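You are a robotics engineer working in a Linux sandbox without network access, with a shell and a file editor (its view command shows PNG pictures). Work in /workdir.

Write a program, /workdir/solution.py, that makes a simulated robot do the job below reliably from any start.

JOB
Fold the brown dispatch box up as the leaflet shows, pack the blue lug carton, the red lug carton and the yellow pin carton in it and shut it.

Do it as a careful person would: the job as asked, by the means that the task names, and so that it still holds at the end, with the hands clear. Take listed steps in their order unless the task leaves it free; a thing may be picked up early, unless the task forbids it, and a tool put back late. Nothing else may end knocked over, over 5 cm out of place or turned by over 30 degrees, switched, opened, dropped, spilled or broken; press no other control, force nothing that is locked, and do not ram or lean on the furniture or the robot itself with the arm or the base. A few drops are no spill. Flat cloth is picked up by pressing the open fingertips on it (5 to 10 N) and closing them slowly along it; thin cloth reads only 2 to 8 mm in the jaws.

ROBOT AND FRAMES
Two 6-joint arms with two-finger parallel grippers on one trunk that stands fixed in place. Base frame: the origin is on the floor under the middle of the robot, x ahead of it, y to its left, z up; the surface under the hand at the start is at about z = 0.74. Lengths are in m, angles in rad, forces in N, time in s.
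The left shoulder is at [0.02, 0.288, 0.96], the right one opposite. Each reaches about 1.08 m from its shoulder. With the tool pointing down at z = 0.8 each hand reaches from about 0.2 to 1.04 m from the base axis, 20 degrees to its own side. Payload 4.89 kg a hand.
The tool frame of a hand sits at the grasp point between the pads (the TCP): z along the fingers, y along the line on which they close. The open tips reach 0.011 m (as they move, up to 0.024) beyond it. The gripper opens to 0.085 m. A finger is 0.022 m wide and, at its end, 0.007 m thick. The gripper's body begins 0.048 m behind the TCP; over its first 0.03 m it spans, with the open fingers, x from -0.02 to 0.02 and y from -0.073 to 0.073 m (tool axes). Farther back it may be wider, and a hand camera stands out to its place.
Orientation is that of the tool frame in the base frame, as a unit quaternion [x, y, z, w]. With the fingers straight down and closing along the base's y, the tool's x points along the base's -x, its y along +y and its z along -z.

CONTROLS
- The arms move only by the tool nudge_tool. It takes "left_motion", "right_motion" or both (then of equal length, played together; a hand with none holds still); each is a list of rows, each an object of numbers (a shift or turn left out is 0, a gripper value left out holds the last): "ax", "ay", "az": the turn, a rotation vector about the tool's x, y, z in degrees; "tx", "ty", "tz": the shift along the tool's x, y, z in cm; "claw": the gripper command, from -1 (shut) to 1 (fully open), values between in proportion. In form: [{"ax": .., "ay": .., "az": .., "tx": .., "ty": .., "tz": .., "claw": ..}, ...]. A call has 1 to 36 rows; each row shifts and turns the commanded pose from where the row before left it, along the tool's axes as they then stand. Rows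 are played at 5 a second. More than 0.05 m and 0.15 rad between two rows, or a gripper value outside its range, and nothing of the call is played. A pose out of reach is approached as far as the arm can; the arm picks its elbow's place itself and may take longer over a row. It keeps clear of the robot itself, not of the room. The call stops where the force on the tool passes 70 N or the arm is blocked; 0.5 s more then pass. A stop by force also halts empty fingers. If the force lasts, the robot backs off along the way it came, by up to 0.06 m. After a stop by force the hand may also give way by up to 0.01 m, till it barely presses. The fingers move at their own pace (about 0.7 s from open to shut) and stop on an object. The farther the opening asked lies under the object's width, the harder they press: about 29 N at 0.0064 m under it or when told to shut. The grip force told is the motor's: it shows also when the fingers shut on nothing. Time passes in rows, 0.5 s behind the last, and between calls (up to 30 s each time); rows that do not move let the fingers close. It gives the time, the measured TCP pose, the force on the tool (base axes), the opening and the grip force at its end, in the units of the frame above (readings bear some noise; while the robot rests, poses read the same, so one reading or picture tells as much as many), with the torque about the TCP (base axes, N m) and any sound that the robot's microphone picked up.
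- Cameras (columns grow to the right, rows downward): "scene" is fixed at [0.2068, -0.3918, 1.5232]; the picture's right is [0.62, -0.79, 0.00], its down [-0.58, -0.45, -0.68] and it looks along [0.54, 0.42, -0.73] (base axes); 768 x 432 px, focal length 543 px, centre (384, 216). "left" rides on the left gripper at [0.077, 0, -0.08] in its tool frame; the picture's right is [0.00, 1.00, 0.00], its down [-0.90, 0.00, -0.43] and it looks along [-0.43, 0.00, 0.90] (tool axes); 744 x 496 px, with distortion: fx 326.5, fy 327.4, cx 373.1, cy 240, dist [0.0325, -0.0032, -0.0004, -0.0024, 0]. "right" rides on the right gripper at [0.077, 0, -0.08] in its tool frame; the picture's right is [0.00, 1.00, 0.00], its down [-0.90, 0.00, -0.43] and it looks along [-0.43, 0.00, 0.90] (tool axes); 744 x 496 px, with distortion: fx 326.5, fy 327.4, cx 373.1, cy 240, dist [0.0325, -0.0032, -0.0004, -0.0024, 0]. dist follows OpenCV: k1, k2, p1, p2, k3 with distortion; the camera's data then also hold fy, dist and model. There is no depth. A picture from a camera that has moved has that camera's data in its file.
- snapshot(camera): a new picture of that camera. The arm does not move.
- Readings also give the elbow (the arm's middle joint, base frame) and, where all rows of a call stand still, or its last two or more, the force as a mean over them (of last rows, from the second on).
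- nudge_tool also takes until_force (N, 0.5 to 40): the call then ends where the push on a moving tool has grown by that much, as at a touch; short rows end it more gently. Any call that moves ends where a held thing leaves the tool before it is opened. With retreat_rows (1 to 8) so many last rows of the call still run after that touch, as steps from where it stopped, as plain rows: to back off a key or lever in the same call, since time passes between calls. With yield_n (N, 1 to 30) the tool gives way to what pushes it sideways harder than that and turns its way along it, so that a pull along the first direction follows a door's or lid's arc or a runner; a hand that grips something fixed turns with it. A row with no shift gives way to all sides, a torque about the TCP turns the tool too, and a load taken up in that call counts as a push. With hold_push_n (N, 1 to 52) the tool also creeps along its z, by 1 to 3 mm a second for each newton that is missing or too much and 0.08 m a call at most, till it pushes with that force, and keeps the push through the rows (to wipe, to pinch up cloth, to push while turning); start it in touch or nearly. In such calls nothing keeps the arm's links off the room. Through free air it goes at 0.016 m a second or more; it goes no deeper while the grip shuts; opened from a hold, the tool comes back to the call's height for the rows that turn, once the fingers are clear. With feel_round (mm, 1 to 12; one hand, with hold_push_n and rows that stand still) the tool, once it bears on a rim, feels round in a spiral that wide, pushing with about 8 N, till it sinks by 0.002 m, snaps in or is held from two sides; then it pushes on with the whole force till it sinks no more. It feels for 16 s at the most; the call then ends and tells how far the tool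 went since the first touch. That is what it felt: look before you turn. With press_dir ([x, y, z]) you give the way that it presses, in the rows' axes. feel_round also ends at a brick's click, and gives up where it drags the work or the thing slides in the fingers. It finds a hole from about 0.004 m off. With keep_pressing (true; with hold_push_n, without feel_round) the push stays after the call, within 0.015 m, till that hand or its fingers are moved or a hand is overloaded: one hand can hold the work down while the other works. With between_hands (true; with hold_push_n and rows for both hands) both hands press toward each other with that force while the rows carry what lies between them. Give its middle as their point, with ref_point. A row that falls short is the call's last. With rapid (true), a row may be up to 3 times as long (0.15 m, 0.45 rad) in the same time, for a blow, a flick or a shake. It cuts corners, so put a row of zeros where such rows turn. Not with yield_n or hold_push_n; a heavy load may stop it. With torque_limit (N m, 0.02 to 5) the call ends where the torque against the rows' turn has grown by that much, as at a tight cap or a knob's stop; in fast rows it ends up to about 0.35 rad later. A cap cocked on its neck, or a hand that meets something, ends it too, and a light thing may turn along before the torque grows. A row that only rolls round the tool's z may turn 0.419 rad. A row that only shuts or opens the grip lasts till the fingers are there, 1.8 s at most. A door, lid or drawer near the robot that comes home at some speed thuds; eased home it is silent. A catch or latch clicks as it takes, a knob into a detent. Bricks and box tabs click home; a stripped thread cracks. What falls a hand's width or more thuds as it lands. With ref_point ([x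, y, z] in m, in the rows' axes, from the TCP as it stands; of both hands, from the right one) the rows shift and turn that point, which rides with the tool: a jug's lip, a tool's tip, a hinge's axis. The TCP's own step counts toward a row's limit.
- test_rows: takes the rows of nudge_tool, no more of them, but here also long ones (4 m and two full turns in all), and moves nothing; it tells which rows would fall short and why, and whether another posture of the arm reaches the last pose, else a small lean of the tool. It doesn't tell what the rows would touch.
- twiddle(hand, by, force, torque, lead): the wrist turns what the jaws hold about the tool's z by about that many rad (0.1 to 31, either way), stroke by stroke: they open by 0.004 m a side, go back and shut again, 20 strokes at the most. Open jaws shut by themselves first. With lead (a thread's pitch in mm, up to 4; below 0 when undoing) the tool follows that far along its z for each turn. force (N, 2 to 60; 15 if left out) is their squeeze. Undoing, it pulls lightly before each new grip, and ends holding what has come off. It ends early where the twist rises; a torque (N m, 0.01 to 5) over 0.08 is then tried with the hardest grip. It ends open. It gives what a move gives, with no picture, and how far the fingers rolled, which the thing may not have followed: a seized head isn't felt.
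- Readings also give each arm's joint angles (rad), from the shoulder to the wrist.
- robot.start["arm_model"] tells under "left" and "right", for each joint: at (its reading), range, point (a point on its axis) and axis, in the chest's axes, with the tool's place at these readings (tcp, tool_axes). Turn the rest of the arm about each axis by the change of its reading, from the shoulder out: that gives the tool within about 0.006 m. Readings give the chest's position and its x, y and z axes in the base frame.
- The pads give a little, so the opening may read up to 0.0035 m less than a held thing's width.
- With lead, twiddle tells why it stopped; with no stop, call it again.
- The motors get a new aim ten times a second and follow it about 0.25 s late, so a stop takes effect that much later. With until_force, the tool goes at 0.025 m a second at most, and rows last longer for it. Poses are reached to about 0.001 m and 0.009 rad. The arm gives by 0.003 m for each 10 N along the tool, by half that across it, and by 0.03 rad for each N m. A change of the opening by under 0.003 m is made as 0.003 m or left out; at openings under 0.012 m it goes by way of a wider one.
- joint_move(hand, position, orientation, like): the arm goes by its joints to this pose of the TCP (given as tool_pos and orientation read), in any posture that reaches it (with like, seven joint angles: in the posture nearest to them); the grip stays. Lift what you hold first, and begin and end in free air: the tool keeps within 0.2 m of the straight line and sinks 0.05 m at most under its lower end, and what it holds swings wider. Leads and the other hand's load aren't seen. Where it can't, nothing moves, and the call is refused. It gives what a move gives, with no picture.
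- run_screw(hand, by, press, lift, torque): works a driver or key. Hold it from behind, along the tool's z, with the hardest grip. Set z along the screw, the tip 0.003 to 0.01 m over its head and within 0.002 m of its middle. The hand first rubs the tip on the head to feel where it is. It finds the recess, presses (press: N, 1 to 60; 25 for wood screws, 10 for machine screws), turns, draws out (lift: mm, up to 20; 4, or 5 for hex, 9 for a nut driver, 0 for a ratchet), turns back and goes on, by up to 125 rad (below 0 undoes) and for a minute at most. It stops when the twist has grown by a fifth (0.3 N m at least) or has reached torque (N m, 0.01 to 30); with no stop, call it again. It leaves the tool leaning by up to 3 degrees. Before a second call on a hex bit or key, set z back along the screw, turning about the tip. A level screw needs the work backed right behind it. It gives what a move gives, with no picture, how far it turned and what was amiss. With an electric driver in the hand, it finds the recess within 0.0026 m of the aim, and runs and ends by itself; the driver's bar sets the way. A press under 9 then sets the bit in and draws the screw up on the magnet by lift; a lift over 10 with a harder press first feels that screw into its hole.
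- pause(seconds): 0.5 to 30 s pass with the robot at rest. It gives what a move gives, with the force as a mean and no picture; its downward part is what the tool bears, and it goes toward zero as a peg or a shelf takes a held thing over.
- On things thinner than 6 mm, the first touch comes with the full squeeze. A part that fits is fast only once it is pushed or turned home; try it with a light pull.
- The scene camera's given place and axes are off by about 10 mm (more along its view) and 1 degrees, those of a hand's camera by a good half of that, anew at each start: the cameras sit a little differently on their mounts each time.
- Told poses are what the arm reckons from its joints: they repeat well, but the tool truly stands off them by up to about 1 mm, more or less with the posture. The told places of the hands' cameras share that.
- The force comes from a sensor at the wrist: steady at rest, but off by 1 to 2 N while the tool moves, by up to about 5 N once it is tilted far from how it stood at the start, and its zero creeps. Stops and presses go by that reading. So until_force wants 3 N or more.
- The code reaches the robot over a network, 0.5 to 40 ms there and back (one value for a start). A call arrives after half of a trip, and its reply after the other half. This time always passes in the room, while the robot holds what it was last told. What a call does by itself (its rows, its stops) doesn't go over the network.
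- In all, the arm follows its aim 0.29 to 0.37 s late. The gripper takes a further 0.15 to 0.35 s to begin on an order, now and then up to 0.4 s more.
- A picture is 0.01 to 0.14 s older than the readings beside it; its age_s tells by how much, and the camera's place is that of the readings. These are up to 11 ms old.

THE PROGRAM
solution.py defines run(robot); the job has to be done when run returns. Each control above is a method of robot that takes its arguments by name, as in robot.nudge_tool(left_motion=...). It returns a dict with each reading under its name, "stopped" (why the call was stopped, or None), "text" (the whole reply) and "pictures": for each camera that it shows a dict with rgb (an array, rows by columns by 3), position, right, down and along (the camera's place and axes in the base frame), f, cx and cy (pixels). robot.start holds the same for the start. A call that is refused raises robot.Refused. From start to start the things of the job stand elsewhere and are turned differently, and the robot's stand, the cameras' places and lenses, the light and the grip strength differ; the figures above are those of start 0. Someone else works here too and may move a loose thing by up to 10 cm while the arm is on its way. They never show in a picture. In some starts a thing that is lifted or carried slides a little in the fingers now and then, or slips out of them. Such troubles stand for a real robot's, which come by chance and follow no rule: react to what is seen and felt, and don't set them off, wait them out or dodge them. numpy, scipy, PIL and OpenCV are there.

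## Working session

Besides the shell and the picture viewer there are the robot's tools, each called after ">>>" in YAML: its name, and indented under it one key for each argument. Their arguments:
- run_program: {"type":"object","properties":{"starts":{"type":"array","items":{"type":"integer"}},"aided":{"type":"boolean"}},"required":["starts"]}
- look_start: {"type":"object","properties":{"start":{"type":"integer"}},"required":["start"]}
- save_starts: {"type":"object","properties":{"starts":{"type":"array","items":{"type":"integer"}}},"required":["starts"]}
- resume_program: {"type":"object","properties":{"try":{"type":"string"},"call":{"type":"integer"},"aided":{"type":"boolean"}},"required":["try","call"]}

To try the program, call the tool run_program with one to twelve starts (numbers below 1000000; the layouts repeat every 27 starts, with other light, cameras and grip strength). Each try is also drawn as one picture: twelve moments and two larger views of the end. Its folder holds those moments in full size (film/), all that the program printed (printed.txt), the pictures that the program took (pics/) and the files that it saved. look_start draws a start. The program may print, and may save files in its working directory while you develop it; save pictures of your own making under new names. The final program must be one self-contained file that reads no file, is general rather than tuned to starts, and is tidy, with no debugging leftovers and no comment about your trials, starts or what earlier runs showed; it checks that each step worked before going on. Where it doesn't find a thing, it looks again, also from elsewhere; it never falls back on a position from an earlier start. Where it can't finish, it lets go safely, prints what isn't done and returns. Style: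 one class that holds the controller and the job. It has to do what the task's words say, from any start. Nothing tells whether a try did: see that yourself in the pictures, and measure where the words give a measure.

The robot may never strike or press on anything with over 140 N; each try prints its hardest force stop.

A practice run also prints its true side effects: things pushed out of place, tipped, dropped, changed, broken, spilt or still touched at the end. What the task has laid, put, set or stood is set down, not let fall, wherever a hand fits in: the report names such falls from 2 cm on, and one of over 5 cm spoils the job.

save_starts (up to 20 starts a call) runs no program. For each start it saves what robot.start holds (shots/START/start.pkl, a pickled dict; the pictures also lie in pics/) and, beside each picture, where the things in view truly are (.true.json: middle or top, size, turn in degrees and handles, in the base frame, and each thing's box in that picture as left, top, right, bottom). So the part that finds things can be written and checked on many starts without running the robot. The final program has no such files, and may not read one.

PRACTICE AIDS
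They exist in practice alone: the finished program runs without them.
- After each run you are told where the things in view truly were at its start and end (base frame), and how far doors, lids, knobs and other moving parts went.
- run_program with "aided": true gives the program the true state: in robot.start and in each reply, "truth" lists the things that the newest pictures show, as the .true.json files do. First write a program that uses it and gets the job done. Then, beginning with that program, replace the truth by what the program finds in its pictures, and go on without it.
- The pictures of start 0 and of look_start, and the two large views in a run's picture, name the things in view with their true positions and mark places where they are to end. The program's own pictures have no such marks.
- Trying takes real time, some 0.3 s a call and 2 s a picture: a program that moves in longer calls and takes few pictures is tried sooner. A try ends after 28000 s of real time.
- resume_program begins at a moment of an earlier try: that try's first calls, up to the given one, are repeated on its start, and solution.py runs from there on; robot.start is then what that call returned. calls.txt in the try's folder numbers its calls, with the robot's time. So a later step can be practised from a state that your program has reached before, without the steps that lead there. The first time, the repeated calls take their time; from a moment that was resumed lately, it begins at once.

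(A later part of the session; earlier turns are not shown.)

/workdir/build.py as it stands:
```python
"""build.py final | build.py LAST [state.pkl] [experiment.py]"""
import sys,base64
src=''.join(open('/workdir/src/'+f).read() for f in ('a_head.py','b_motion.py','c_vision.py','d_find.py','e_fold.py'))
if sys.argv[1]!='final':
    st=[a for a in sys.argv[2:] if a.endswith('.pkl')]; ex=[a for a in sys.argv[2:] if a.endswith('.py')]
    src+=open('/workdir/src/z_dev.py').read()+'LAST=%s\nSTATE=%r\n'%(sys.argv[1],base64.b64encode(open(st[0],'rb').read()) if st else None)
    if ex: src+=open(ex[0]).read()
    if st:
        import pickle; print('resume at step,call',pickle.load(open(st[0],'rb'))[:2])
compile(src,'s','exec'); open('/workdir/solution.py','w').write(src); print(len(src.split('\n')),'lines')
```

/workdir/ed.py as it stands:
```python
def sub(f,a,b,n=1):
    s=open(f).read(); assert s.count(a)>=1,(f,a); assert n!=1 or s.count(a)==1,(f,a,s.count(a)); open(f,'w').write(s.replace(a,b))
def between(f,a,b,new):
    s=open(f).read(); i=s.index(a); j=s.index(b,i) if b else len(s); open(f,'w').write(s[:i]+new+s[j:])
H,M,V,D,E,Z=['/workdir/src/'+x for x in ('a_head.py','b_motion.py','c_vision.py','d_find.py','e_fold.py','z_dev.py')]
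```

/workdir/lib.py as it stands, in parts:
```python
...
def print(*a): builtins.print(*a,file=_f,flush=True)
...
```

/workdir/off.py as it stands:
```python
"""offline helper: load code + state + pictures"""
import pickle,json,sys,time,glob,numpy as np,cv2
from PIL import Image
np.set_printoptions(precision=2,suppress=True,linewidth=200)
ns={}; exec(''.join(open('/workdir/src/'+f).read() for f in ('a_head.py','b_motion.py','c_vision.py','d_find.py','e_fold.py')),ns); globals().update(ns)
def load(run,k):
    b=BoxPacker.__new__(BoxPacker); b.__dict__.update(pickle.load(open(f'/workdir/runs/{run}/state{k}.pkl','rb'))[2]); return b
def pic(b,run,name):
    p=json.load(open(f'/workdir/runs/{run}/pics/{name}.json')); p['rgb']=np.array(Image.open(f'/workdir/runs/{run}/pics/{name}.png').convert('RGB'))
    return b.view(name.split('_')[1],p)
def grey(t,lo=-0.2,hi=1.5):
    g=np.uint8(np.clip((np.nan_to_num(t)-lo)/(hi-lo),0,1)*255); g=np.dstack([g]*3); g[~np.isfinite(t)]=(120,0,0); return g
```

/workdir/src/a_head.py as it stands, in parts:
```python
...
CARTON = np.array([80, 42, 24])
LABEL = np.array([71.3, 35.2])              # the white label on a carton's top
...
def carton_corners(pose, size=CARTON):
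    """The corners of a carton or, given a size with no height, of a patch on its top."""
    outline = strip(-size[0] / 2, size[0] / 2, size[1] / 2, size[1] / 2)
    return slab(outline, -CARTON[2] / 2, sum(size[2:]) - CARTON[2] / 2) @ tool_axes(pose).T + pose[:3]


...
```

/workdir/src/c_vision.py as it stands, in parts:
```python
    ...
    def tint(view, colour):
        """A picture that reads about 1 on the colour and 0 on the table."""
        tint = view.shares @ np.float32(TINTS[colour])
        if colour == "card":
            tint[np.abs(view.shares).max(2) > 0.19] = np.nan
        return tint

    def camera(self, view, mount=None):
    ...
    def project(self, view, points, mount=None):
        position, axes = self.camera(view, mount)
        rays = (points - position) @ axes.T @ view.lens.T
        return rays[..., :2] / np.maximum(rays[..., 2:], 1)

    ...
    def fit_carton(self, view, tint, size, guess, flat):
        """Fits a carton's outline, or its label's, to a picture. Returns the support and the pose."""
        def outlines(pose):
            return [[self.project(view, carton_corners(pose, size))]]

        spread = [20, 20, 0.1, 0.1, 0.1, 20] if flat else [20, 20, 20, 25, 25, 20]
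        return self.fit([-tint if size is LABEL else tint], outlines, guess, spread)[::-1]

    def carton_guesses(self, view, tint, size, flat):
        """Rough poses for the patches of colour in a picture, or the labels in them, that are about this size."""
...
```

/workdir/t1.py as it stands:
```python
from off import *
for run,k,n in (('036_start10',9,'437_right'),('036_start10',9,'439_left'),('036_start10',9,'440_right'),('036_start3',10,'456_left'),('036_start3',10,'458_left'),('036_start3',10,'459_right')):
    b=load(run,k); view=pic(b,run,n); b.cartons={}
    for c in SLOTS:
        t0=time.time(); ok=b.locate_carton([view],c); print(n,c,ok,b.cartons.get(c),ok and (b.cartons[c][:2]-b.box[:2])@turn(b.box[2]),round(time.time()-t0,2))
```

```bash
cd /workdir && cat > t2.py <<'EOF'
from off import *
b=load('036_start3',10); ims=[]
for n in ('456_left','458_left'):
    view=pic(b,'036_start3',n); tint=b.tint(view,'red')
    im=grey(tint)
    for size in (LABEL,CARTON):
        for g in b.carton_guesses(view,tint,size,True):
            r=b.fit_carton(view,tint,size,g,True); print(n,len(size),g,r)
            if r[0]>0.7: cv2.polylines(im,[cv2.convexHull(np.int32(b.project(view,carton_corners(r[1],size))))],True,(0,255,0) if size is LABEL else (0,0,255))
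    ims.append(cv2.resize(im[170:420,260:510],None,fx=3,fy=3))
cv2.imwrite('v/a.png',np.hstack(ims))
EOF
python3 t2.py
```

```text
456_left 2 [624.98 -80.93  15.     0.     0.    89.97] (np.float64(0.7551020408163265), array([625.15, -73.5 ,  15.  ,  -0.  ,   0.  ,  90.1 ]))
456_left 2 [624.98 -80.93  15.     0.     0.   179.97] (np.float64(0.3076923076923077), array([624.96, -95.64,  15.  ,   0.  ,   0.  , 179.97]))
456_left 3 [617.48 -90.74  15.     0.     0.     0.43] (np.float64(0.09090909090909091), array([607.12, -97.95,  15.  ,  -0.  ,   0.  ,  -0.92]))
456_left 3 [617.48 -90.74  15.     0.     0.    90.43] (0, array([624.74, -88.61,  15.  ,   0.  ,  -0.01,  91.25]))
458_left 2 [624.5  -81.3   15.     0.     0.    89.66] (np.float64(0.8), array([624.98, -73.52,  15.  ,  -0.  ,   0.  ,  89.99]))
458_left 2 [624.5  -81.3   15.     0.     0.   179.66] (0, array([624.5 , -81.3 ,  15.  ,   0.  ,   0.  , 179.66]))
458_left 3 [622.26 -93.67  15.     0.     0.     0.85] (np.float64(0.23684210526315788), array([622.27, -76.39,  15.  ,  -0.  ,   0.  ,  -0.12]))
458_left 3 [622.26 -93.67  15.     0.     0.    90.85] (0, array([622.26, -93.67,  15.  ,   0.  ,   0.  ,  90.85]))
```

View /workdir/v/a.png

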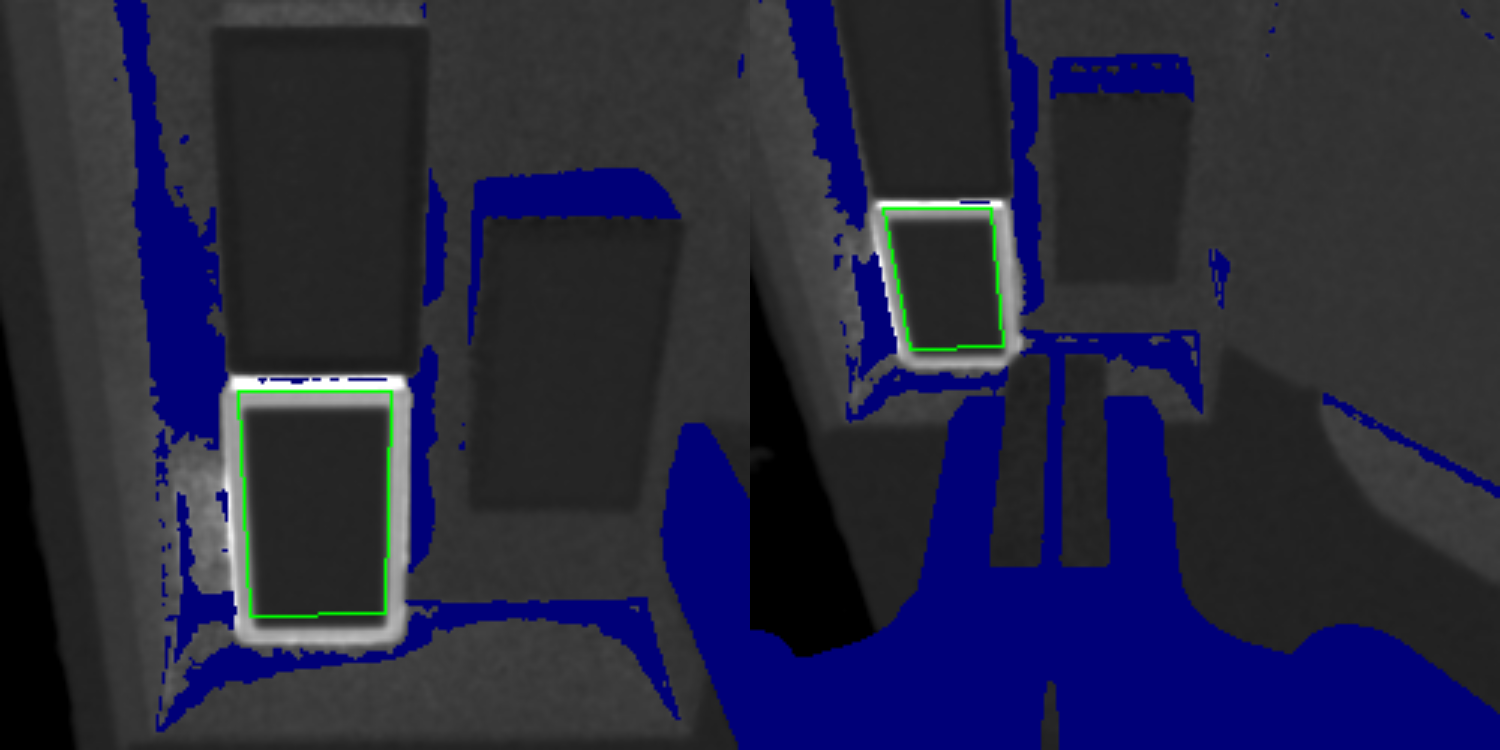

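```bash
cd /workdir && python3 - <<'EOF'
from ed import *
sub(V,'''        if colour == "card":
            tint[np.abs(view.shares).max(2) > 0.19] = np.nan
        return tint
''','''        if colour == "card":
            return np.where(np.abs(view.shares).max(2) > 0.19, np.nan, tint)
        return np.clip(tint, 0, 1)
''')
EOF
python3 t1.py | grep -v False | grep red; python3 t_vis.py | sed 's/.*edge//' | grep -c -- '[bry]-'; python3 build.py 9 runs/036_start3/state8.pkl
```

```text
437_right red True [678.16 -25.77  14.99   0.     0.01  90.77] [-21.83 -42.71] 0.01
439_left red True [678.12 -25.08  15.    -0.     0.    90.14] [-21.86 -42.02] 0.01
440_right red True [678.35 -25.97  15.    -0.     0.    90.28] [-21.63 -42.91] 0.01
456_left red True [625.15 -77.66  15.    -0.     0.    90.09] [-23.77 -42.56] 0.01
458_left red True [625.   -77.35  15.    -0.     0.    89.97] [-23.92 -42.25] 0.01
459_right red True [625.52 -77.66  15.    -0.    -0.    89.99] [-23.41 -42.56] 0.01
1
resume at step,call (8, 348)
1169 lines
```

>>> resume_program:
  try: "036_start3"
  call: 348
  aided: true

```text
start 3: the program ran to its end; ended at 1054 s after 184 calls; force stops 0; side effects: none; picture: runs/037_start3/film.png
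truly, at the start (base frame, m): brown dispatch box middle [0.712, -0.073, 0.741], turned -90.0 degrees; blue lug carton middle [0.682, -0.273, 0.752], turned 37.0 degrees; brown dispatch box inside top [0.713, -0.073, 0.743], turned -90.0 degrees; red lug carton middle [0.811, -0.304, 0.752], turned 52.0 degrees; yellow pin carton middle [0.78, 0.176, 0.752], turned -3.0 degrees; brown dispatch box right front ear middle [0.613, -0.193, 0.741], turned to -0.0 degrees (shut 90.0, open 0.0); brown dispatch box right side middle [0.713, -0.193, 0.741], turned to 0.0 degrees (shut 90.0, open 0.0); brown dispatch box left front ear middle [0.612, 0.045, 0.741], turned to -0.0 degrees (shut 90.0, open 0.0); brown dispatch box right back ear middle [0.809, -0.192, 0.741], turned to 0.0 degrees (shut 90.0, open 0.0); brown dispatch box left side middle [0.711, 0.046, 0.741], turned to 0.0 degrees (shut 90.0, open 0.0); brown dispatch box front wall middle [0.615, -0.074, 0.741], turned to -0.0 degrees (shut 90.0, open 0.0); brown dispatch box wall top middle [0.589, -0.074, 0.741], turned to -0.0 degrees (shut 90.0, open 0.0); brown dispatch box inner wall middle [0.564, -0.075, 0.741], turned to -0.0 degrees (shut 90.0, open 0.0); brown dispatch box left back ear middle [0.807, 0.046, 0.741], turned to 0.0 degrees (shut 90.0, open 0.0); brown dispatch box right lid wing middle [0.904, -0.181, 0.741], turned to 0.0 degrees (shut 90.0, open 0.0); brown dispatch box back wall middle [0.808, -0.073, 0.741], turned to -0.0 degrees (shut 90.0, open 0.0)
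truly, at the end (base frame, m): brown dispatch box middle [0.651, -0.035, 0.741], turned -90.0 degrees; brown dispatch box left lid wing middle [0.655, 0.057, 0.77], turned to 90.0 degrees (shut 90.0, open 0.0); brown dispatch box right lid wing middle [0.655, -0.126, 0.77], turned to 91.5 degrees (shut 90.0, open 0.0); brown dispatch box left side middle [0.651, 0.061, 0.764], turned to 91.0 degrees (shut 90.0, open 0.0); brown dispatch box right side middle [0.651, -0.131, 0.764], turned to 91.6 degrees (shut 90.0, open 0.0); brown dispatch box lid middle [0.658, -0.035, 0.787], turned to 92.5 degrees (shut 90.0, open 0.0); brown dispatch box wall top middle [0.58, -0.035, 0.787], turned to 87.3 degrees (shut 90.0, open 0.0); brown dispatch box back wall middle [0.726, -0.035, 0.764], turned to 87.1 degrees (shut 90.0, open 0.0); brown dispatch box lid flap middle [0.588, -0.035, 0.769], turned to 86.9 degrees (shut 90.0, open 0.0); brown dispatch box inner wall middle [0.584, -0.035, 0.765], turned to 91.9 degrees (shut 90.0, open 0.0); brown dispatch box front wall middle [0.577, -0.035, 0.764], turned to 89.4 degrees (shut 90.0, open 0.0)
truly, parts that move: brown dispatch box right front ear turns from 90 (shut) to 0 (open) degrees: -0 at the start, -66.8 to 152.6 on the way, 89.6 at the end; brown dispatch box right side turns from 90 (shut) to 0 (open) degrees: 0 at the start, 0 to 157 on the way, 91.6 at the end; brown dispatch box left front ear turns from 90 (shut) to 0 (open) degrees: -0 at the start, -63.1 to 152.7 on the way, 89.6 at the end; brown dispatch box right back ear turns from 90 (shut) to 0 (open) degrees: 0 at the start, -66.7 to 152.9 on the way, 89.5 at the end; brown dispatch box left side turns from 90 (shut) to 0 (open) degrees: 0 at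 the start, 0 to 155.8 on the way, 91 at the end; brown dispatch box front wall turns from 90 (shut) to 0 (open) degrees: -0 at the start, -0 to 90.8 on the way, 89.4 at the end; brown dispatch box wall top turns from 90 (shut) to 0 (open) degrees: -0 at the start, -0 to 99 on the way, 87.3 at the end; brown dispatch box inner wall turns from 90 (shut) to 0 (open) degrees: -0 at the start, -0 to 108.8 on the way, 91.9 at the end
The box is folded, packed and shut.
```

```bash
cd /workdir; W=230 ./lg 037 '^( box| carton| inhand|STEP|UNF|END)|>>'
```

```text
== 037_start3
STEP 8 packing the cartons call 348 t 785.0
 box 350 2 True [0.93] [649.1 -35.2  -0.1]  err [-1.9 -0.2 -0.1] {'BW': 38} | IW=92 LBE=90 LFE=90 LS=91 LW=92 RBE=90 RFE=90 RS=92 RW=93 WT=87
 carton 350 blue False None uv  err  (0.752, 0) []
 carton 352 blue True [ 660.2 -309.    12.     0.    -0.   126.5] uv [  11.5 -273.8] err [-0.8 -2.  -0.   0.5] (0.752, 0) [(0.0, 'L', True), (1.0, 'L', True)]
 inhand 357 blue [ 0. -0.  0. -0.  0.  0.] 1.0 ('true', array([ 0.5, -0.7]), 0.3, 0)
 box 359 1 True [0.95] [650.3 -36.8   0.2]  err [-0.7 -1.8  0.2] {} | BW=38 IW=92 LBE=90 LFE=90 LS=91 LW=92 RBE=90 RFE=90 RS=92 RW=93 WT=87
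 inhand 360 blue [ 1.6 -2.5  4.3  0.4  1.6 -0.1] 1.0 ('true', array([0. , 0.4]), 1.0, 0)
 inhand 362 blue [ 1.5 -2.5  4.4  0.4  1.5 -0.1] 1.0 ('true', array([0.4, 0.6]), 0.8, 2)
    >> 364 ['touch']
 box 369 2 True [0.94] [649.3 -35.9   0.1]  err [-1.7 -0.9  0.1] {'BW': 38} | IW=92 LBE=90 LFE=90 LS=91 LW=92 RBE=90 RFE=90 RS=92 RW=93 WT=87
 carton 369 blue True [686.  -38.8  15.    0.   -0.   90.1] uv [36.7 -3. ] err [-1.   0.2 -0.   0.1] (0.755, 0) [(1.0, 'L', True), (1.0, 'L', True)]
 carton 369 red False None uv  err  (0.752, 0) [(0.0, 'O', True), (0.0, 'O', True)]
 carton 371 red True [ 760.5 -337.1   12.     0.    -0.   142.3] uv [ 110.6 -301.4] err [-1.5 -2.1 -0.   0.3] (0.752, 0) [(0.0, 'L', True), (1.0, 'L', True)]
 carton 378 red False None uv  err  (0.752, 0) [(0.31, 'O', True), (0.48, 'O', False)]
 carton 381 red True [ 759.6 -336.5   12.     0.     0.   142.4] uv [ 109.6 -300.8] err [-1.4 -0.5 -0.   0.4] (0.752, 0) [(0.17, 'L', True), (1.0, 'L', True)]
 carton 383 red True [ 759.9 -337.8   12.     0.    -0.   142.4] uv [ 109.9 -302.2] err [-1.1 -1.8 -0.   0.4] (0.752, 0) [(0.0, 'L', True), (1.0, 'L', True)]
 inhand 388 red [ 0. -0.  0. -0.  0.  0.] 1.0 ('true', array([ 0.8, -1.5]), -0.4, 1)
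 box 390 1 True [0.91] [649.6 -36.4   0.3]  err [-1.4 -1.4  0.3] {} | BW=38 FW=89 IW=92 LBE=90 LFE=90 RBE=90 RFE=90 RS=92 RW=93 WT=87
 inhand 391 red [ 1.6 -2.9  4.  -0.3  2.   0.6] 1.0 ('true', array([0.4, 0.1]), 0.1, 0)
 inhand 393 red [ 1.3 -2.6  4.1 -0.2  2.   0.5] 1.0 ('true', array([ 0.5, -0.2]), 1.1, 2)
    >> 395 ['touch']
 box 401 2 True [0.93] [649.5 -35.8   0.1]  err [-1.5 -0.8  0.1] {'BW': 38} | IW=92 LBE=90 LFE=90 LS=91 LW=92 RBE=90 RFE=90 RS=92 RW=93 WT=87
 carton 401 blue True [686.1 -38.6  15.    0.   -0.   90.2] uv [36.6 -2.9] err [-0.9  0.4 -0.   0.2] (0.755, 0) [(1.0, 'L', True), (1.0, 'L', True)]
 carton 401 red True [628.2 -71.4  29.2   1.2   1.1  91.2] uv [-21.4 -35.6] err [ 0.2 10.6 14.2  0.2] (0.755, 0) [(0.69, 'O', False), (0.85, 'O', False)]
 carton 401 red True [628.2 -71.4  29.2   1.2   1.1  91.2] uv [-21.4 -35.6] err [ 0.2 10.6 14.2  0.2] (0.755, 0) [(0.69, 'O', False), (0.85, 'O', False)]
 carton 405 red True [627.1 -82.7  15.    0.   -0.   91.1] uv [-22.5 -46.9] err [-0.9 -0.7 -0.   0.1] (0.755, 0) [(0.0, 'L', True), (1.0, 'L', True)]
 carton 412 red False None uv  err  (0.755, 0) [(0.39, 'O', False), (0.67, 'L', False)]
 carton 415 red False None uv  err  (0.755, 0) []
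 carton 417 red True [625.  -81.7  15.   -0.    0.   91.1] uv [-24.6 -45.9] err [-2.   0.3  0.   0.1] (0.755, 0) [(0.33, 'L', True), (1.0, 'L', True)]
 carton 421 red True [625.2 -82.9  15.   -0.    0.   91.3] uv [-24.4 -47. ] err [-1.8 -0.9 -0.   0.3] (0.755, 0) [(0.29, 'L', True), (1.0, 'L', True)]
 inhand 426 red [ 1.7 -3.2  4.4  0.   1.8  0.3] 1.0 ('true', array([0.8, 0.2]), 0.8, 0)
    >> 428 ['touch']
 box 434 2 True [0.93] [649.4 -35.1  -0.1]  err [-1.6 -0.1 -0.1] {'BW': 38} | IW=92 LBE=90 LFE=90 LS=91 LW=92 RBE=90 RFE=90 RS=92 RW=93 WT=87
 carton 434 blue True [686.1 -38.3  15.    0.   -0.   90.1] uv [36.7 -3.2] err [-0.9  0.7 -0.   0.1] (0.755, 0) [(1.0, 'L', True), (1.0, 'L', True)]
 carton 434 red False None uv  err  (0.755, 0) [(0.61, 'O', False), (0.64, 'O', False)]
 carton 438 red True [628.2 -81.6  15.    0.   -0.   90.6] uv [-21.1 -46.5] err [-0.8 -0.6 -0.  -0.4] (0.755, 0) [(0.28, 'L', True), (1.0, 'L', True)]
 carton 438 red False None uv  err  (0.755, 0) [(0.61, 'O', False), (0.64, 'O', False)]
 carton 442 red True [628.  -81.5  15.   -0.   -0.   90.8] uv [-21.3 -46.4] err [-1.  -0.5 -0.  -0.2] (0.755, 0) [(0.3, 'L', True), (1.0, 'L', True)]
 inhand 447 red [ 1.8 -2.1  4.3  0.2  1.8  0.2] 1.0 ('true', array([0.3, 0.8]), 0.4, 0)
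    >> 449 ['touch']
 box 455 2 True [0.94] [649.2 -35.9   0.1]  err [-1.8 -0.9  0.1] {'BW': 38} | IW=92 LBE=90 LFE=90 LS=91 LW=92 RBE=90 RFE=90 RS=92 RW=93 WT=87
 carton 455 blue True [685.9 -38.7  15.    0.   -0.   90.1] uv [36.7 -2.9] err [-1.1  0.3 -0.   0.1] (0.755, 0) [(0.32, 'L', True), (1.0, 'L', True)]
 carton 455 red True [627.9 -79.9  15.   -0.    0.   90.4] uv [-21.4 -44. ] err [-1.1  0.1 -0.   0.4] (0.755, 0) [(0.38, 'L', True), (1.0, 'L', True)]
 carton 455 yellow False None uv  err  (0.752, 0) [(0.65, 'O', False), (0.67, 'O', True)]
 carton 457 yellow True [778.1 175.4  12.   -0.   -0.   87.3] uv [129.3 211. ] err [-1.9 -0.6 -0.   0.3] (0.752, 0) [(0.0, 'L', True), (1.0, 'L', True)]
 inhand 462 yellow [ 2.   2.8  4.4  0.3 -1.6 -0.3] 1.0 ('true', array([-0.9, -0.3]), 0.2, 0)
 box 464 1 True [0.95] [650.3 -35.1   0.1]  err [-0.7 -0.1  0.1] {} | FW=89 IW=92 LBE=90 LFE=90 LS=91 LW=92 RBE=90 RFE=90 RS=92 RW=93 WT=87
 inhand 465 yellow [ 1.3  2.9  4.3  0.4 -1.5 -0.3] 1.0 ('true', array([-0.6,  0.4]), 0.6, 2)
 inhand 467 yellow [ 1.5  2.9  4.3  0.4 -1.6 -0.3] 1.0 ('true', array([-0.2,  0.4]), 0.4, 2)
    >> 469 ['touch']
 box 474 2 True [0.93] [649.4 -35.4  -0. ]  err [-1.6 -0.4 -0. ] {'BW': 38} | IW=92 LBE=90 LFE=90 LS=91 LW=92 RBE=90 RFE=90 RS=92 RW=93 WT=87
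 carton 474 blue True [686.  -38.5  15.    0.   -0.   90. ] uv [36.6 -3.1] err [-1.   0.5 -0.   0. ] (0.755, 0) [(0.33, 'L', True), (1.0, 'L', True)]
 carton 474 red True [627.9 -79.9  15.   -0.    0.   90.4] uv [-21.4 -44.6] err [-1.1  0.1 -0.   0.4] (0.755, 0) [(0.4, 'L', True), (1.0, 'L', True)]
 carton 474 yellow True [629.2   6.   28.    0.2  10.3  91.1] uv [-20.2  41.4] err [ 0.2 -6.  13.   1.1] (0.755, 0) [(0.93, 'O', False), (0.94, 'O', False)]
 carton 474 yellow True [629.2   6.   28.    0.2  10.3  91.1] uv [-20.2  41.4] err [ 0.2 -6.  13.   1.1] (0.755, 0) [(0.93, 'O', False), (0.94, 'O', False)]
 carton 478 yellow True [627.2  11.3  15.   -0.   -0.   89.8] uv [-22.3  46.6] err [-1.8 -0.7 -0.  -0.2] (0.755, 0) [(0.21, 'L', True), (1.0, 'L', True)]
 inhand 483 yellow [ 1.4  4.1  4.2  0.1 -1.7 -0.1] 1.0 ('true', array([0.2, 0.5]), 0.4, 0)
    >> 485 ['touch']
 box 491 2 True [0.94] [649.3 -35.6   0.1]  err [-1.7 -0.6  0.1] {'BW': 38} | IW=92 LBE=90 LFE=90 LS=91 LW=92 RBE=90 RFE=90 RS=92 RW=93 WT=87
 carton 491 blue True [686.3 -39.   15.    0.   -0.   90.2] uv [37.  -3.4] err [-0.7  0.  -0.   0.2] (0.755, 0) [(0.32, 'L', True), (1.0, 'L', True)]
 carton 491 red True [627.8 -79.6  15.   -0.    0.   90.4] uv [-21.5 -44. ] err [-1.2  0.4 -0.   0.4] (0.755, 0) [(0.4, 'L', True), (1.0, 'L', True)]
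 carton 491 yellow True [629.7   3.   30.9   0.1  10.7  91. ] uv [-19.6  38.6] err [ 0.7 -9.  15.9  1. ] (0.755, 0) [(0.94, 'O', False), (0.94, 'O', False)]
 carton 495 yellow True [627.3  11.4  15.   -0.   -0.   90.3] uv [-21.9  47. ] err [-1.7 -0.6 -0.   0.3] (0.755, 0) [(0.2, 'L', True), (1.0, 'L', True)]
 inhand 500 yellow [ 1.6  2.5  4.7  0.2 -2.  -0.1] 1.0 ('true', array([-0.8, -0.2]), 0.5, 0)
    >> 502 ['touch']
 box 508 2 True [0.94] [649.5 -35.8   0.2]  err [-1.5 -0.8  0.2] {'BW': 38} | IW=92 LBE=90 LFE=90 LS=91 LW=92 RBE=90 RFE=90 RS=92 RW=93 WT=87
 carton 508 blue True [685.9 -38.5  15.    0.   -0.   90.1] uv [36.4 -2.8] err [-1.1  0.5 -0.   0.1] (0.755, 0) [(0.32, 'L', True), (1.0, 'L', True)]
 carton 508 red True [628.  -79.9  15.   -0.    0.   90.3] uv [-21.6 -44. ] err [-1.   0.1 -0.   0.3] (0.755, 0) [(0.4, 'L', True), (1.0, 'L', True)]
 carton 508 yellow True [628.    9.9  15.   -0.   -0.   89.9] uv [-21.4  45.8] err [-1.  -1.1 -0.  -0.1] (0.755, 0) [(0.34, 'L', True), (1.0, 'L', True)]
STEP 9 shutting the lid call 508 t 998.5
 box 510 2 True [0.94] [649.6 -35.3   0. ]  err [-1.4 -0.3  0. ] {'BW': 38, 'LID': 0} | IW=92 LBE=90 LFE=90 LS=91 LW=92 RBE=90 RFE=90 RS=92 RW=93 WT=87
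 box 516 1 True [0.93] [650.5 -34.9   0.1]  err [-0.5  0.1  0.1] {} | BW=38 FW=89 IW=92 LBE=90 LFE=90 LS=91 RBE=90 RFE=90 RS=92 RW=93 WT=87
 box 530 2 True [0.89] [651.  -34.5   0.4]  err [-0.   0.5  0.4] {'BW': 88, 'LID': 91} | BW=87 LBE=89 LFE=90 LID=92 LS=91 LW=90 RBE=90 RFE=90 RS=92 RW=92 WT=87
END 532 t 1053.5 BW=87 LBE=89 LFE=90 LID=92 LS=91 LW=90 RBE=90 RFE=90 RS=92 RW=92 WT=87
```

View /workdir/runs/037_start3/film.png

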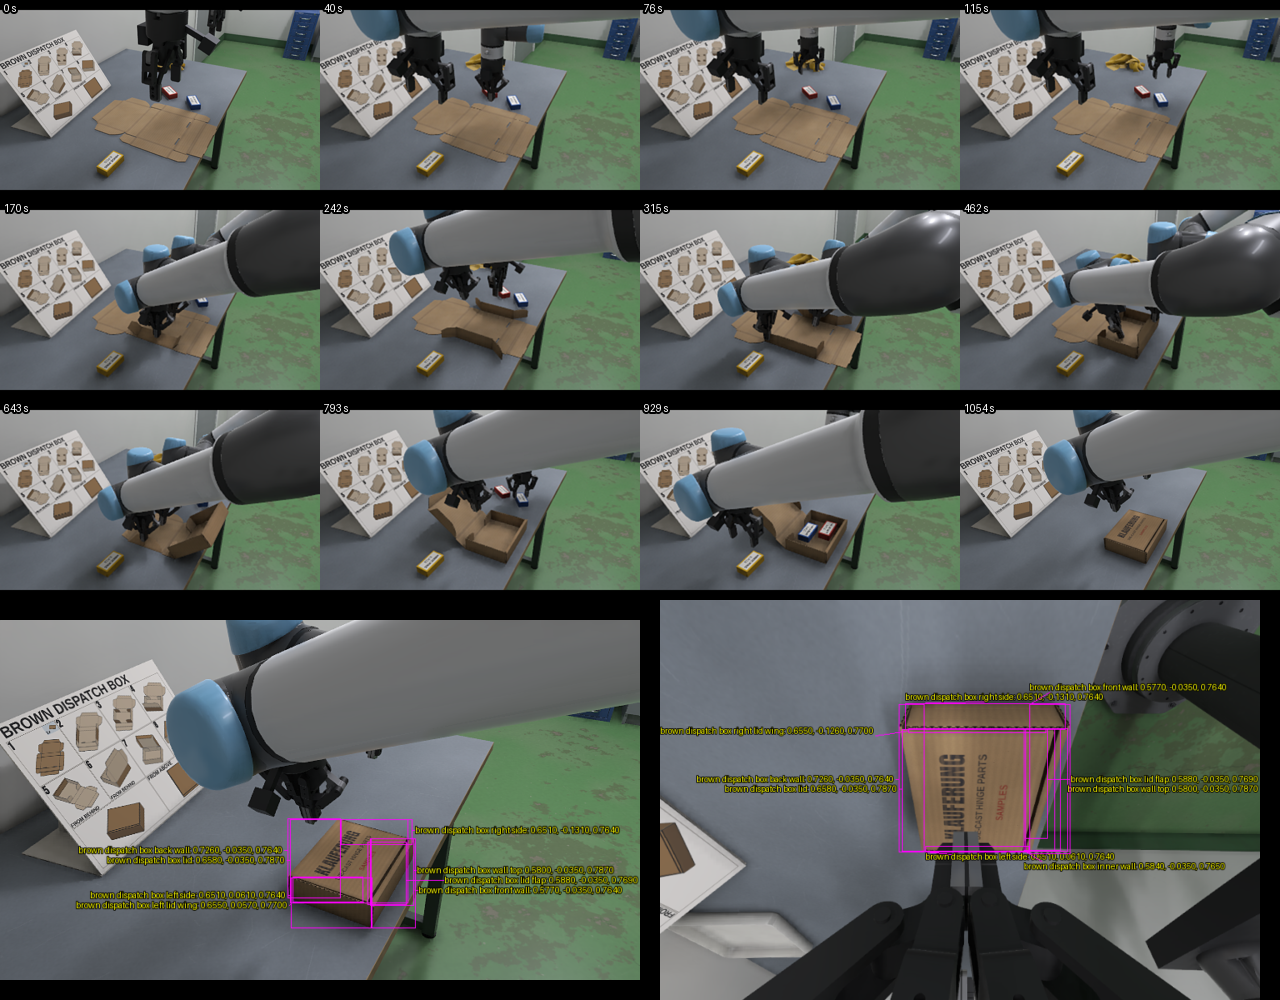

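```bash
cd /workdir && W=150 ./lg 037 | awk '$1=="m" && (($2>=370 && $2<=387)||($2>=404 && $2<=414))' | cut -c1-135; W=200 ./lg 037 | sed -n '/STEP 9/,$p' | sed 's/LBE=[0-9]* //;s/LFE=[0-9]* //;s/RBE=[0-9]* //;s/RFE=[0-9]* //;s/ [LR]S=[0-9]*//g;s/ WT=.*//' | grep -v perch
```

```text
  m 370 r pick ok p [ 121.1 -306.7  102. ] e [ 0.7  0.3  0.  -0.3  0.1 -0. ] F [ 0.3 -0.1  0.7] oF -0.7 w 70.0 0 BW=38 FLAP=48 FW=89 IW
  m 372 r pick ok p [ 119.5 -309.1   41.9] e [-0.6 -0.2 -0.1  0.   0.1 -0.1] F [0.8 0.3 1. ] oF -0.9 w 58.0 0 BW=38 FLAP=48 FW=89 IW=92
  m 373 r pick ok p [ 120.8 -308.9   12.4] e [ 0.7 -0.   0.4  0.   0.1 -0.1] F [0.3 0.5 1. ] oF -0.8 w 58.0 0 BW=38 FLAP=48 FW=89 IW=92
  m 374 r pick ok p [ 120.9 -308.8   12.5] e [ 0.8  0.1  0.5  0.   0.1 -0.1] F [0.5 0.6 1.6] oF -0.6 w 41.6 5 BW=38 FW=89 IW=92 LBE=90 
  m 375 r pick ok p [ 120.9 -308.8   12.6] e [ 0.8  0.1  0.6  0.   0.1 -0.1] F [0.4 0.6 1.4] oF -0.7 w 54.4 0 BW=38 FW=89 IW=92 LBE=90 
  m 376 r pick ok p [ 120.6 -308.5  110.3] e [ 0.6  0.3  0.3 -0.   0.  -0.1] F [ 0.  -0.6 -0.6] oF -0.7 w 54.4 0 BW=38 FLAP=48 FW=89 IW
  m 377 l look_aside ok p [ 30.2 270.  260.4] e [-0.4  0.1  0.4  0.1  0.  -0.2] F [-0.7  0.6 -1.2] oF -0.2 w 85.1 0 BW=38 FLAP=48 FW=89
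  m 379 r look_aside ok p [ 120.1 -309.   180.2] e [ 0.  -0.1  0.2  0.   0.1 -0.1] F [0.5 0.3 0.7] oF -1.2 w 54.4 0 BW=38 FLAP=48 LBE=9
  m 380 r look_aside ok p [  29.4 -270.9  260.4] e [ 0.1 -0.8  0.4  0.3 -0.3  0.2] F [1.2 0.  0.2] oF -1.4 w 85.1 0 BW=38 FLAP=48 LBE=9
  m 382 r pick ok p [ 119.2 -308.6  101.9] e [ 0.1 -0.5 -0.1  0.1 -0.1 -0.1] F [-0.1  0.4  0.5] oF -1.1 w 70.4 0 BW=38 FLAP=48 LBE=90 L
  m 384 r pick ok p [ 119.5 -308.7   42.2] e [ 0.1  0.8  0.2  0.1 -0.1 -0.1] F [ 1.  -0.5  0.4] oF -1.2 w 58.3 0 BW=38 FLAP=48 LBE=90 L
  m 385 r pick ok p [ 119.3 -310.2   12.1] e [-0.1 -0.7  0.1 -0.   0.3  0.4] F [-0.2 -0.2  1.5] oF -1.1 w 58.3 0 BW=38 FLAP=48 LBE=90 L
  m 386 r pick ok p [ 119.4 -310.    12.2] e [ 0.  -0.4  0.2 -0.1  0.1  0.4] F [0.8 0.4 1.9] oF -1.3 w 41.9 8 BW=38 FLAP=48 LBE=90 LS=9
  m 387 r lift ok p [ 119.3 -310.3   43.6] e [-0.2 -0.8 -0.4 -0.1  0.3  0.4] F [-0.2 -0.1 -1.4] oF -1.0 w 41.9 8 BW=38 FLAP=48 LBE=90 L
  m 404 r pick ok p [-20.7 -47.5 102.1] e [ 0.5  0.1  0.1 -0.3 -0.2 -0.2] F [ 0.5 -0.4  1.6] oF -1.0 w 70.0 0 BW=38 FLAP=48 FW=89 IW=92
  m 406 r pick ok p [-21.9 -59.   64.7] e [ 0.3 -0.2 -0.3  0.2  0.1 -0.2] F [0.4 0.1 0.8] oF -0.8 w 52.0 0 BW=38 FW=89 IW=92 LBE=90 LFE
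  m 407 r pick ok p [-22.7 -59.1  15.1] e [-0.5 -0.3  0.1  0.2  0.1  0.3] F [0.3 0.6 1.2] oF -0.7 w 52.0 0 BW=38 FW=89 IW=92 LBE=90 LFE
  m 408 r pick ok p [-22.7 -59.1  15.2] e [-0.4 -0.3  0.2  0.1  0.1  0.3] F [0.2 0.7 1.5] oF -1.0 w 41.9 6 BW=38 FW=89 IW=92 LBE=90 LFE
  m 409 r pick ok p [-22.7 -59.1  15.2] e [-0.4 -0.3  0.2  0.1  0.1  0.3] F [0.2 0.7 0.9] oF -0.9 w 54.4 0 BW=38 FW=89 IW=92 LBE=90 LFE
  m 410 r pick ok p [-22.5 -59.3 109.8] e [-0.2 -0.5 -0.2 -0.1  0.1  0.3] F [ 0.4 -0.7 -0.1] oF -0.9 w 54.4 0 BW=38 FW=89 IW=92 LBE=90 
  m 411 l look_aside ok p [ 30.9 269.8 259.8] e [ 0.4 -0.1 -0.2  0.1  0.2 -0.2] F [-0.4  1.1 -0.7] oF -0.1 w 85.1 0 BW=38 FW=89 IW=92 L
  m 413 r look_aside ok p [-22.4 -58.9 180.2] e [-0.1 -0.1  0.2 -0.1  0.1  0.3] F [ 0.5 -0.2  0.3] oF -0.7 w 54.4 0 BW=38 FW=89 IW=92 L
  m 414 r look_aside ok p [  29.7 -270.3  260. ] e [ 0.2 -0.3 -0.   0.1 -0.2  0.2] F [-0.2  0.5  0.3] oF -0.8 w 85.1 0 BW=38 FLAP=48 FW
STEP 9 shutting the lid call 508 t 998.5
 box 510 2 True [0.94] [649.6 -35.3   0. ]  err [-1.4 -0.3  0. ] {'BW': 38, 'LID': 0} | IW=92 LW=92 RW=93
  m 511 l hold_down ok p [-77.9  85.2  99.4] e [ 0.1 -0.8 -0.6 -0.3  0.   0.1] F [1.2 1.2 0.1] oF 1.7 w 0.0 29 BW=38 FW=89 IW=92 LW=92 RW=93
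  m 512 l hold_down ok p [-78.   85.5  58.7] e [ 0.  -0.5  0.7 -0.4  0.   0.1] F [0.8 1.4 0. ] oF 1.6 w 0.0 30 BW=38 FW=89 IW=92 RW=93
  m 513 l hold_down ok p [-78.2  85.7  53.7] e [-0.2 -0.3  1.1 -0.3  0.   0.1] F [0.8 1.6 0. ] oF 1.6 w 0.0 29 BW=38 FW=89 IW=92 RW=93
  m 514 l hold_down ok p [-77.7  85.6  50.9] e [ 0.3 -0.5  3.7 -0.4  0.4 -0.1] F [-0.7  1.3  8.5] oF 1.6 w 0.0 29 BW=38 FW=90 IW=92 RW=93
  m 515 l hold_down ok p [-77.9  85.6  50.5] e [ 0.8 -0.4  5.2 -0.7  0.6 -0.1] F [ 0.3 -0.1 12.2] oF 1.8 w 0.0 29 BW=38 FW=89 IW=92 RW=93
 box 516 1 True [0.93] [650.5 -34.9   0.1]  err [-0.5  0.1  0.1] {} | BW=38 FW=89 IW=92 RW=93
  m 517 r swing_lid ok p [ 211.6 -109.6  240.2] e [-1.1  0.4  0.2 -0.1 -0.5  0.1] F [0.4 0.1 0.2] oF 12.2 w 0.0 29 BW=38 FLAP=48 FW=89 IW=92 RW=93
  m 518 r swing_lid ok p [253.4 -25.4 239.3] e [ 0.7 -0.4 -0.7  0.1 -0.   0.2] F [ 0.7 -0.9  0.3] oF 12.4 w 0.0 30 BW=38 FLAP=48 FW=89 IW=92 RW=93
  m 519 r swing_lid ok p [252.1 -24.6  97.3] e [-0.6  0.4  0.4  0.1  0.2 -0.4] F [ 0.5 -0.1  1.1] oF 12.4 w 0.0 29 BW=38 FLAP=48 FW=89 IW=92 LW=92 RW=93
  m 520 r swing_lid ok p [ 54.4 -24.5 166.8] e [-0.3  0.5  0.8 -0.2  0.  -0.4] F [ 1.9 -0.5  0.2] oF 12.2 w 0.0 27 BW=91 FLAP=48 FW=89 IW=92 LID=14 LW=92 RW=93
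  m 521 r swing_lid ok p [-59.7 -22.9 106.7] e [ 0.2  2.1  0.5 -0.1  0.  -0.4] F [0.5 0.1 1. ] oF 12.3 w 0.0 27 BW=91 FLAP=48 FW=89 IW=92 LID=64 LW=92 RW=93
  m 522 r swing_lid ok p [-69.9 -23.2  52.2] e [-2.9  1.8 -0.   0.2 -0.  -0.4] F [-7.8 -0.2  3.1] oF 11.9 w 0.0 27 FLAP=102 FW=89 IW=92 LID=82 LW=90 RW=92
  m 523 r press_lid ok p [-45.6 -23.3  92.4] e [-0.6  1.7  0.4 -0.1  0.  -0.4] F [-0.4 -0.3 -0.7] oF 12.5 w 0.0 29 FLAP=91 FW=89 IW=92 LID=82 LW=90 RW=92
  m 524 r press_lid ok p [-45.8 -23.8  49.6] e [-0.8  1.2  1.6 -0.1  0.  -0.4] F [-0.6  0.   2. ] oF 12.1 w 0.0 27 FLAP=87 FW=89 IW=92 LID=92 LW=90 RW=92
 box 530 2 True [0.89] [651.  -34.5   0.4]  err [-0.   0.5  0.4] {'BW': 88, 'LID': 91} | BW=87 LID=92 LW=90 RW=92
END 532 t 1053.5 BW=87 LID=92 LW=90 RW=92
```

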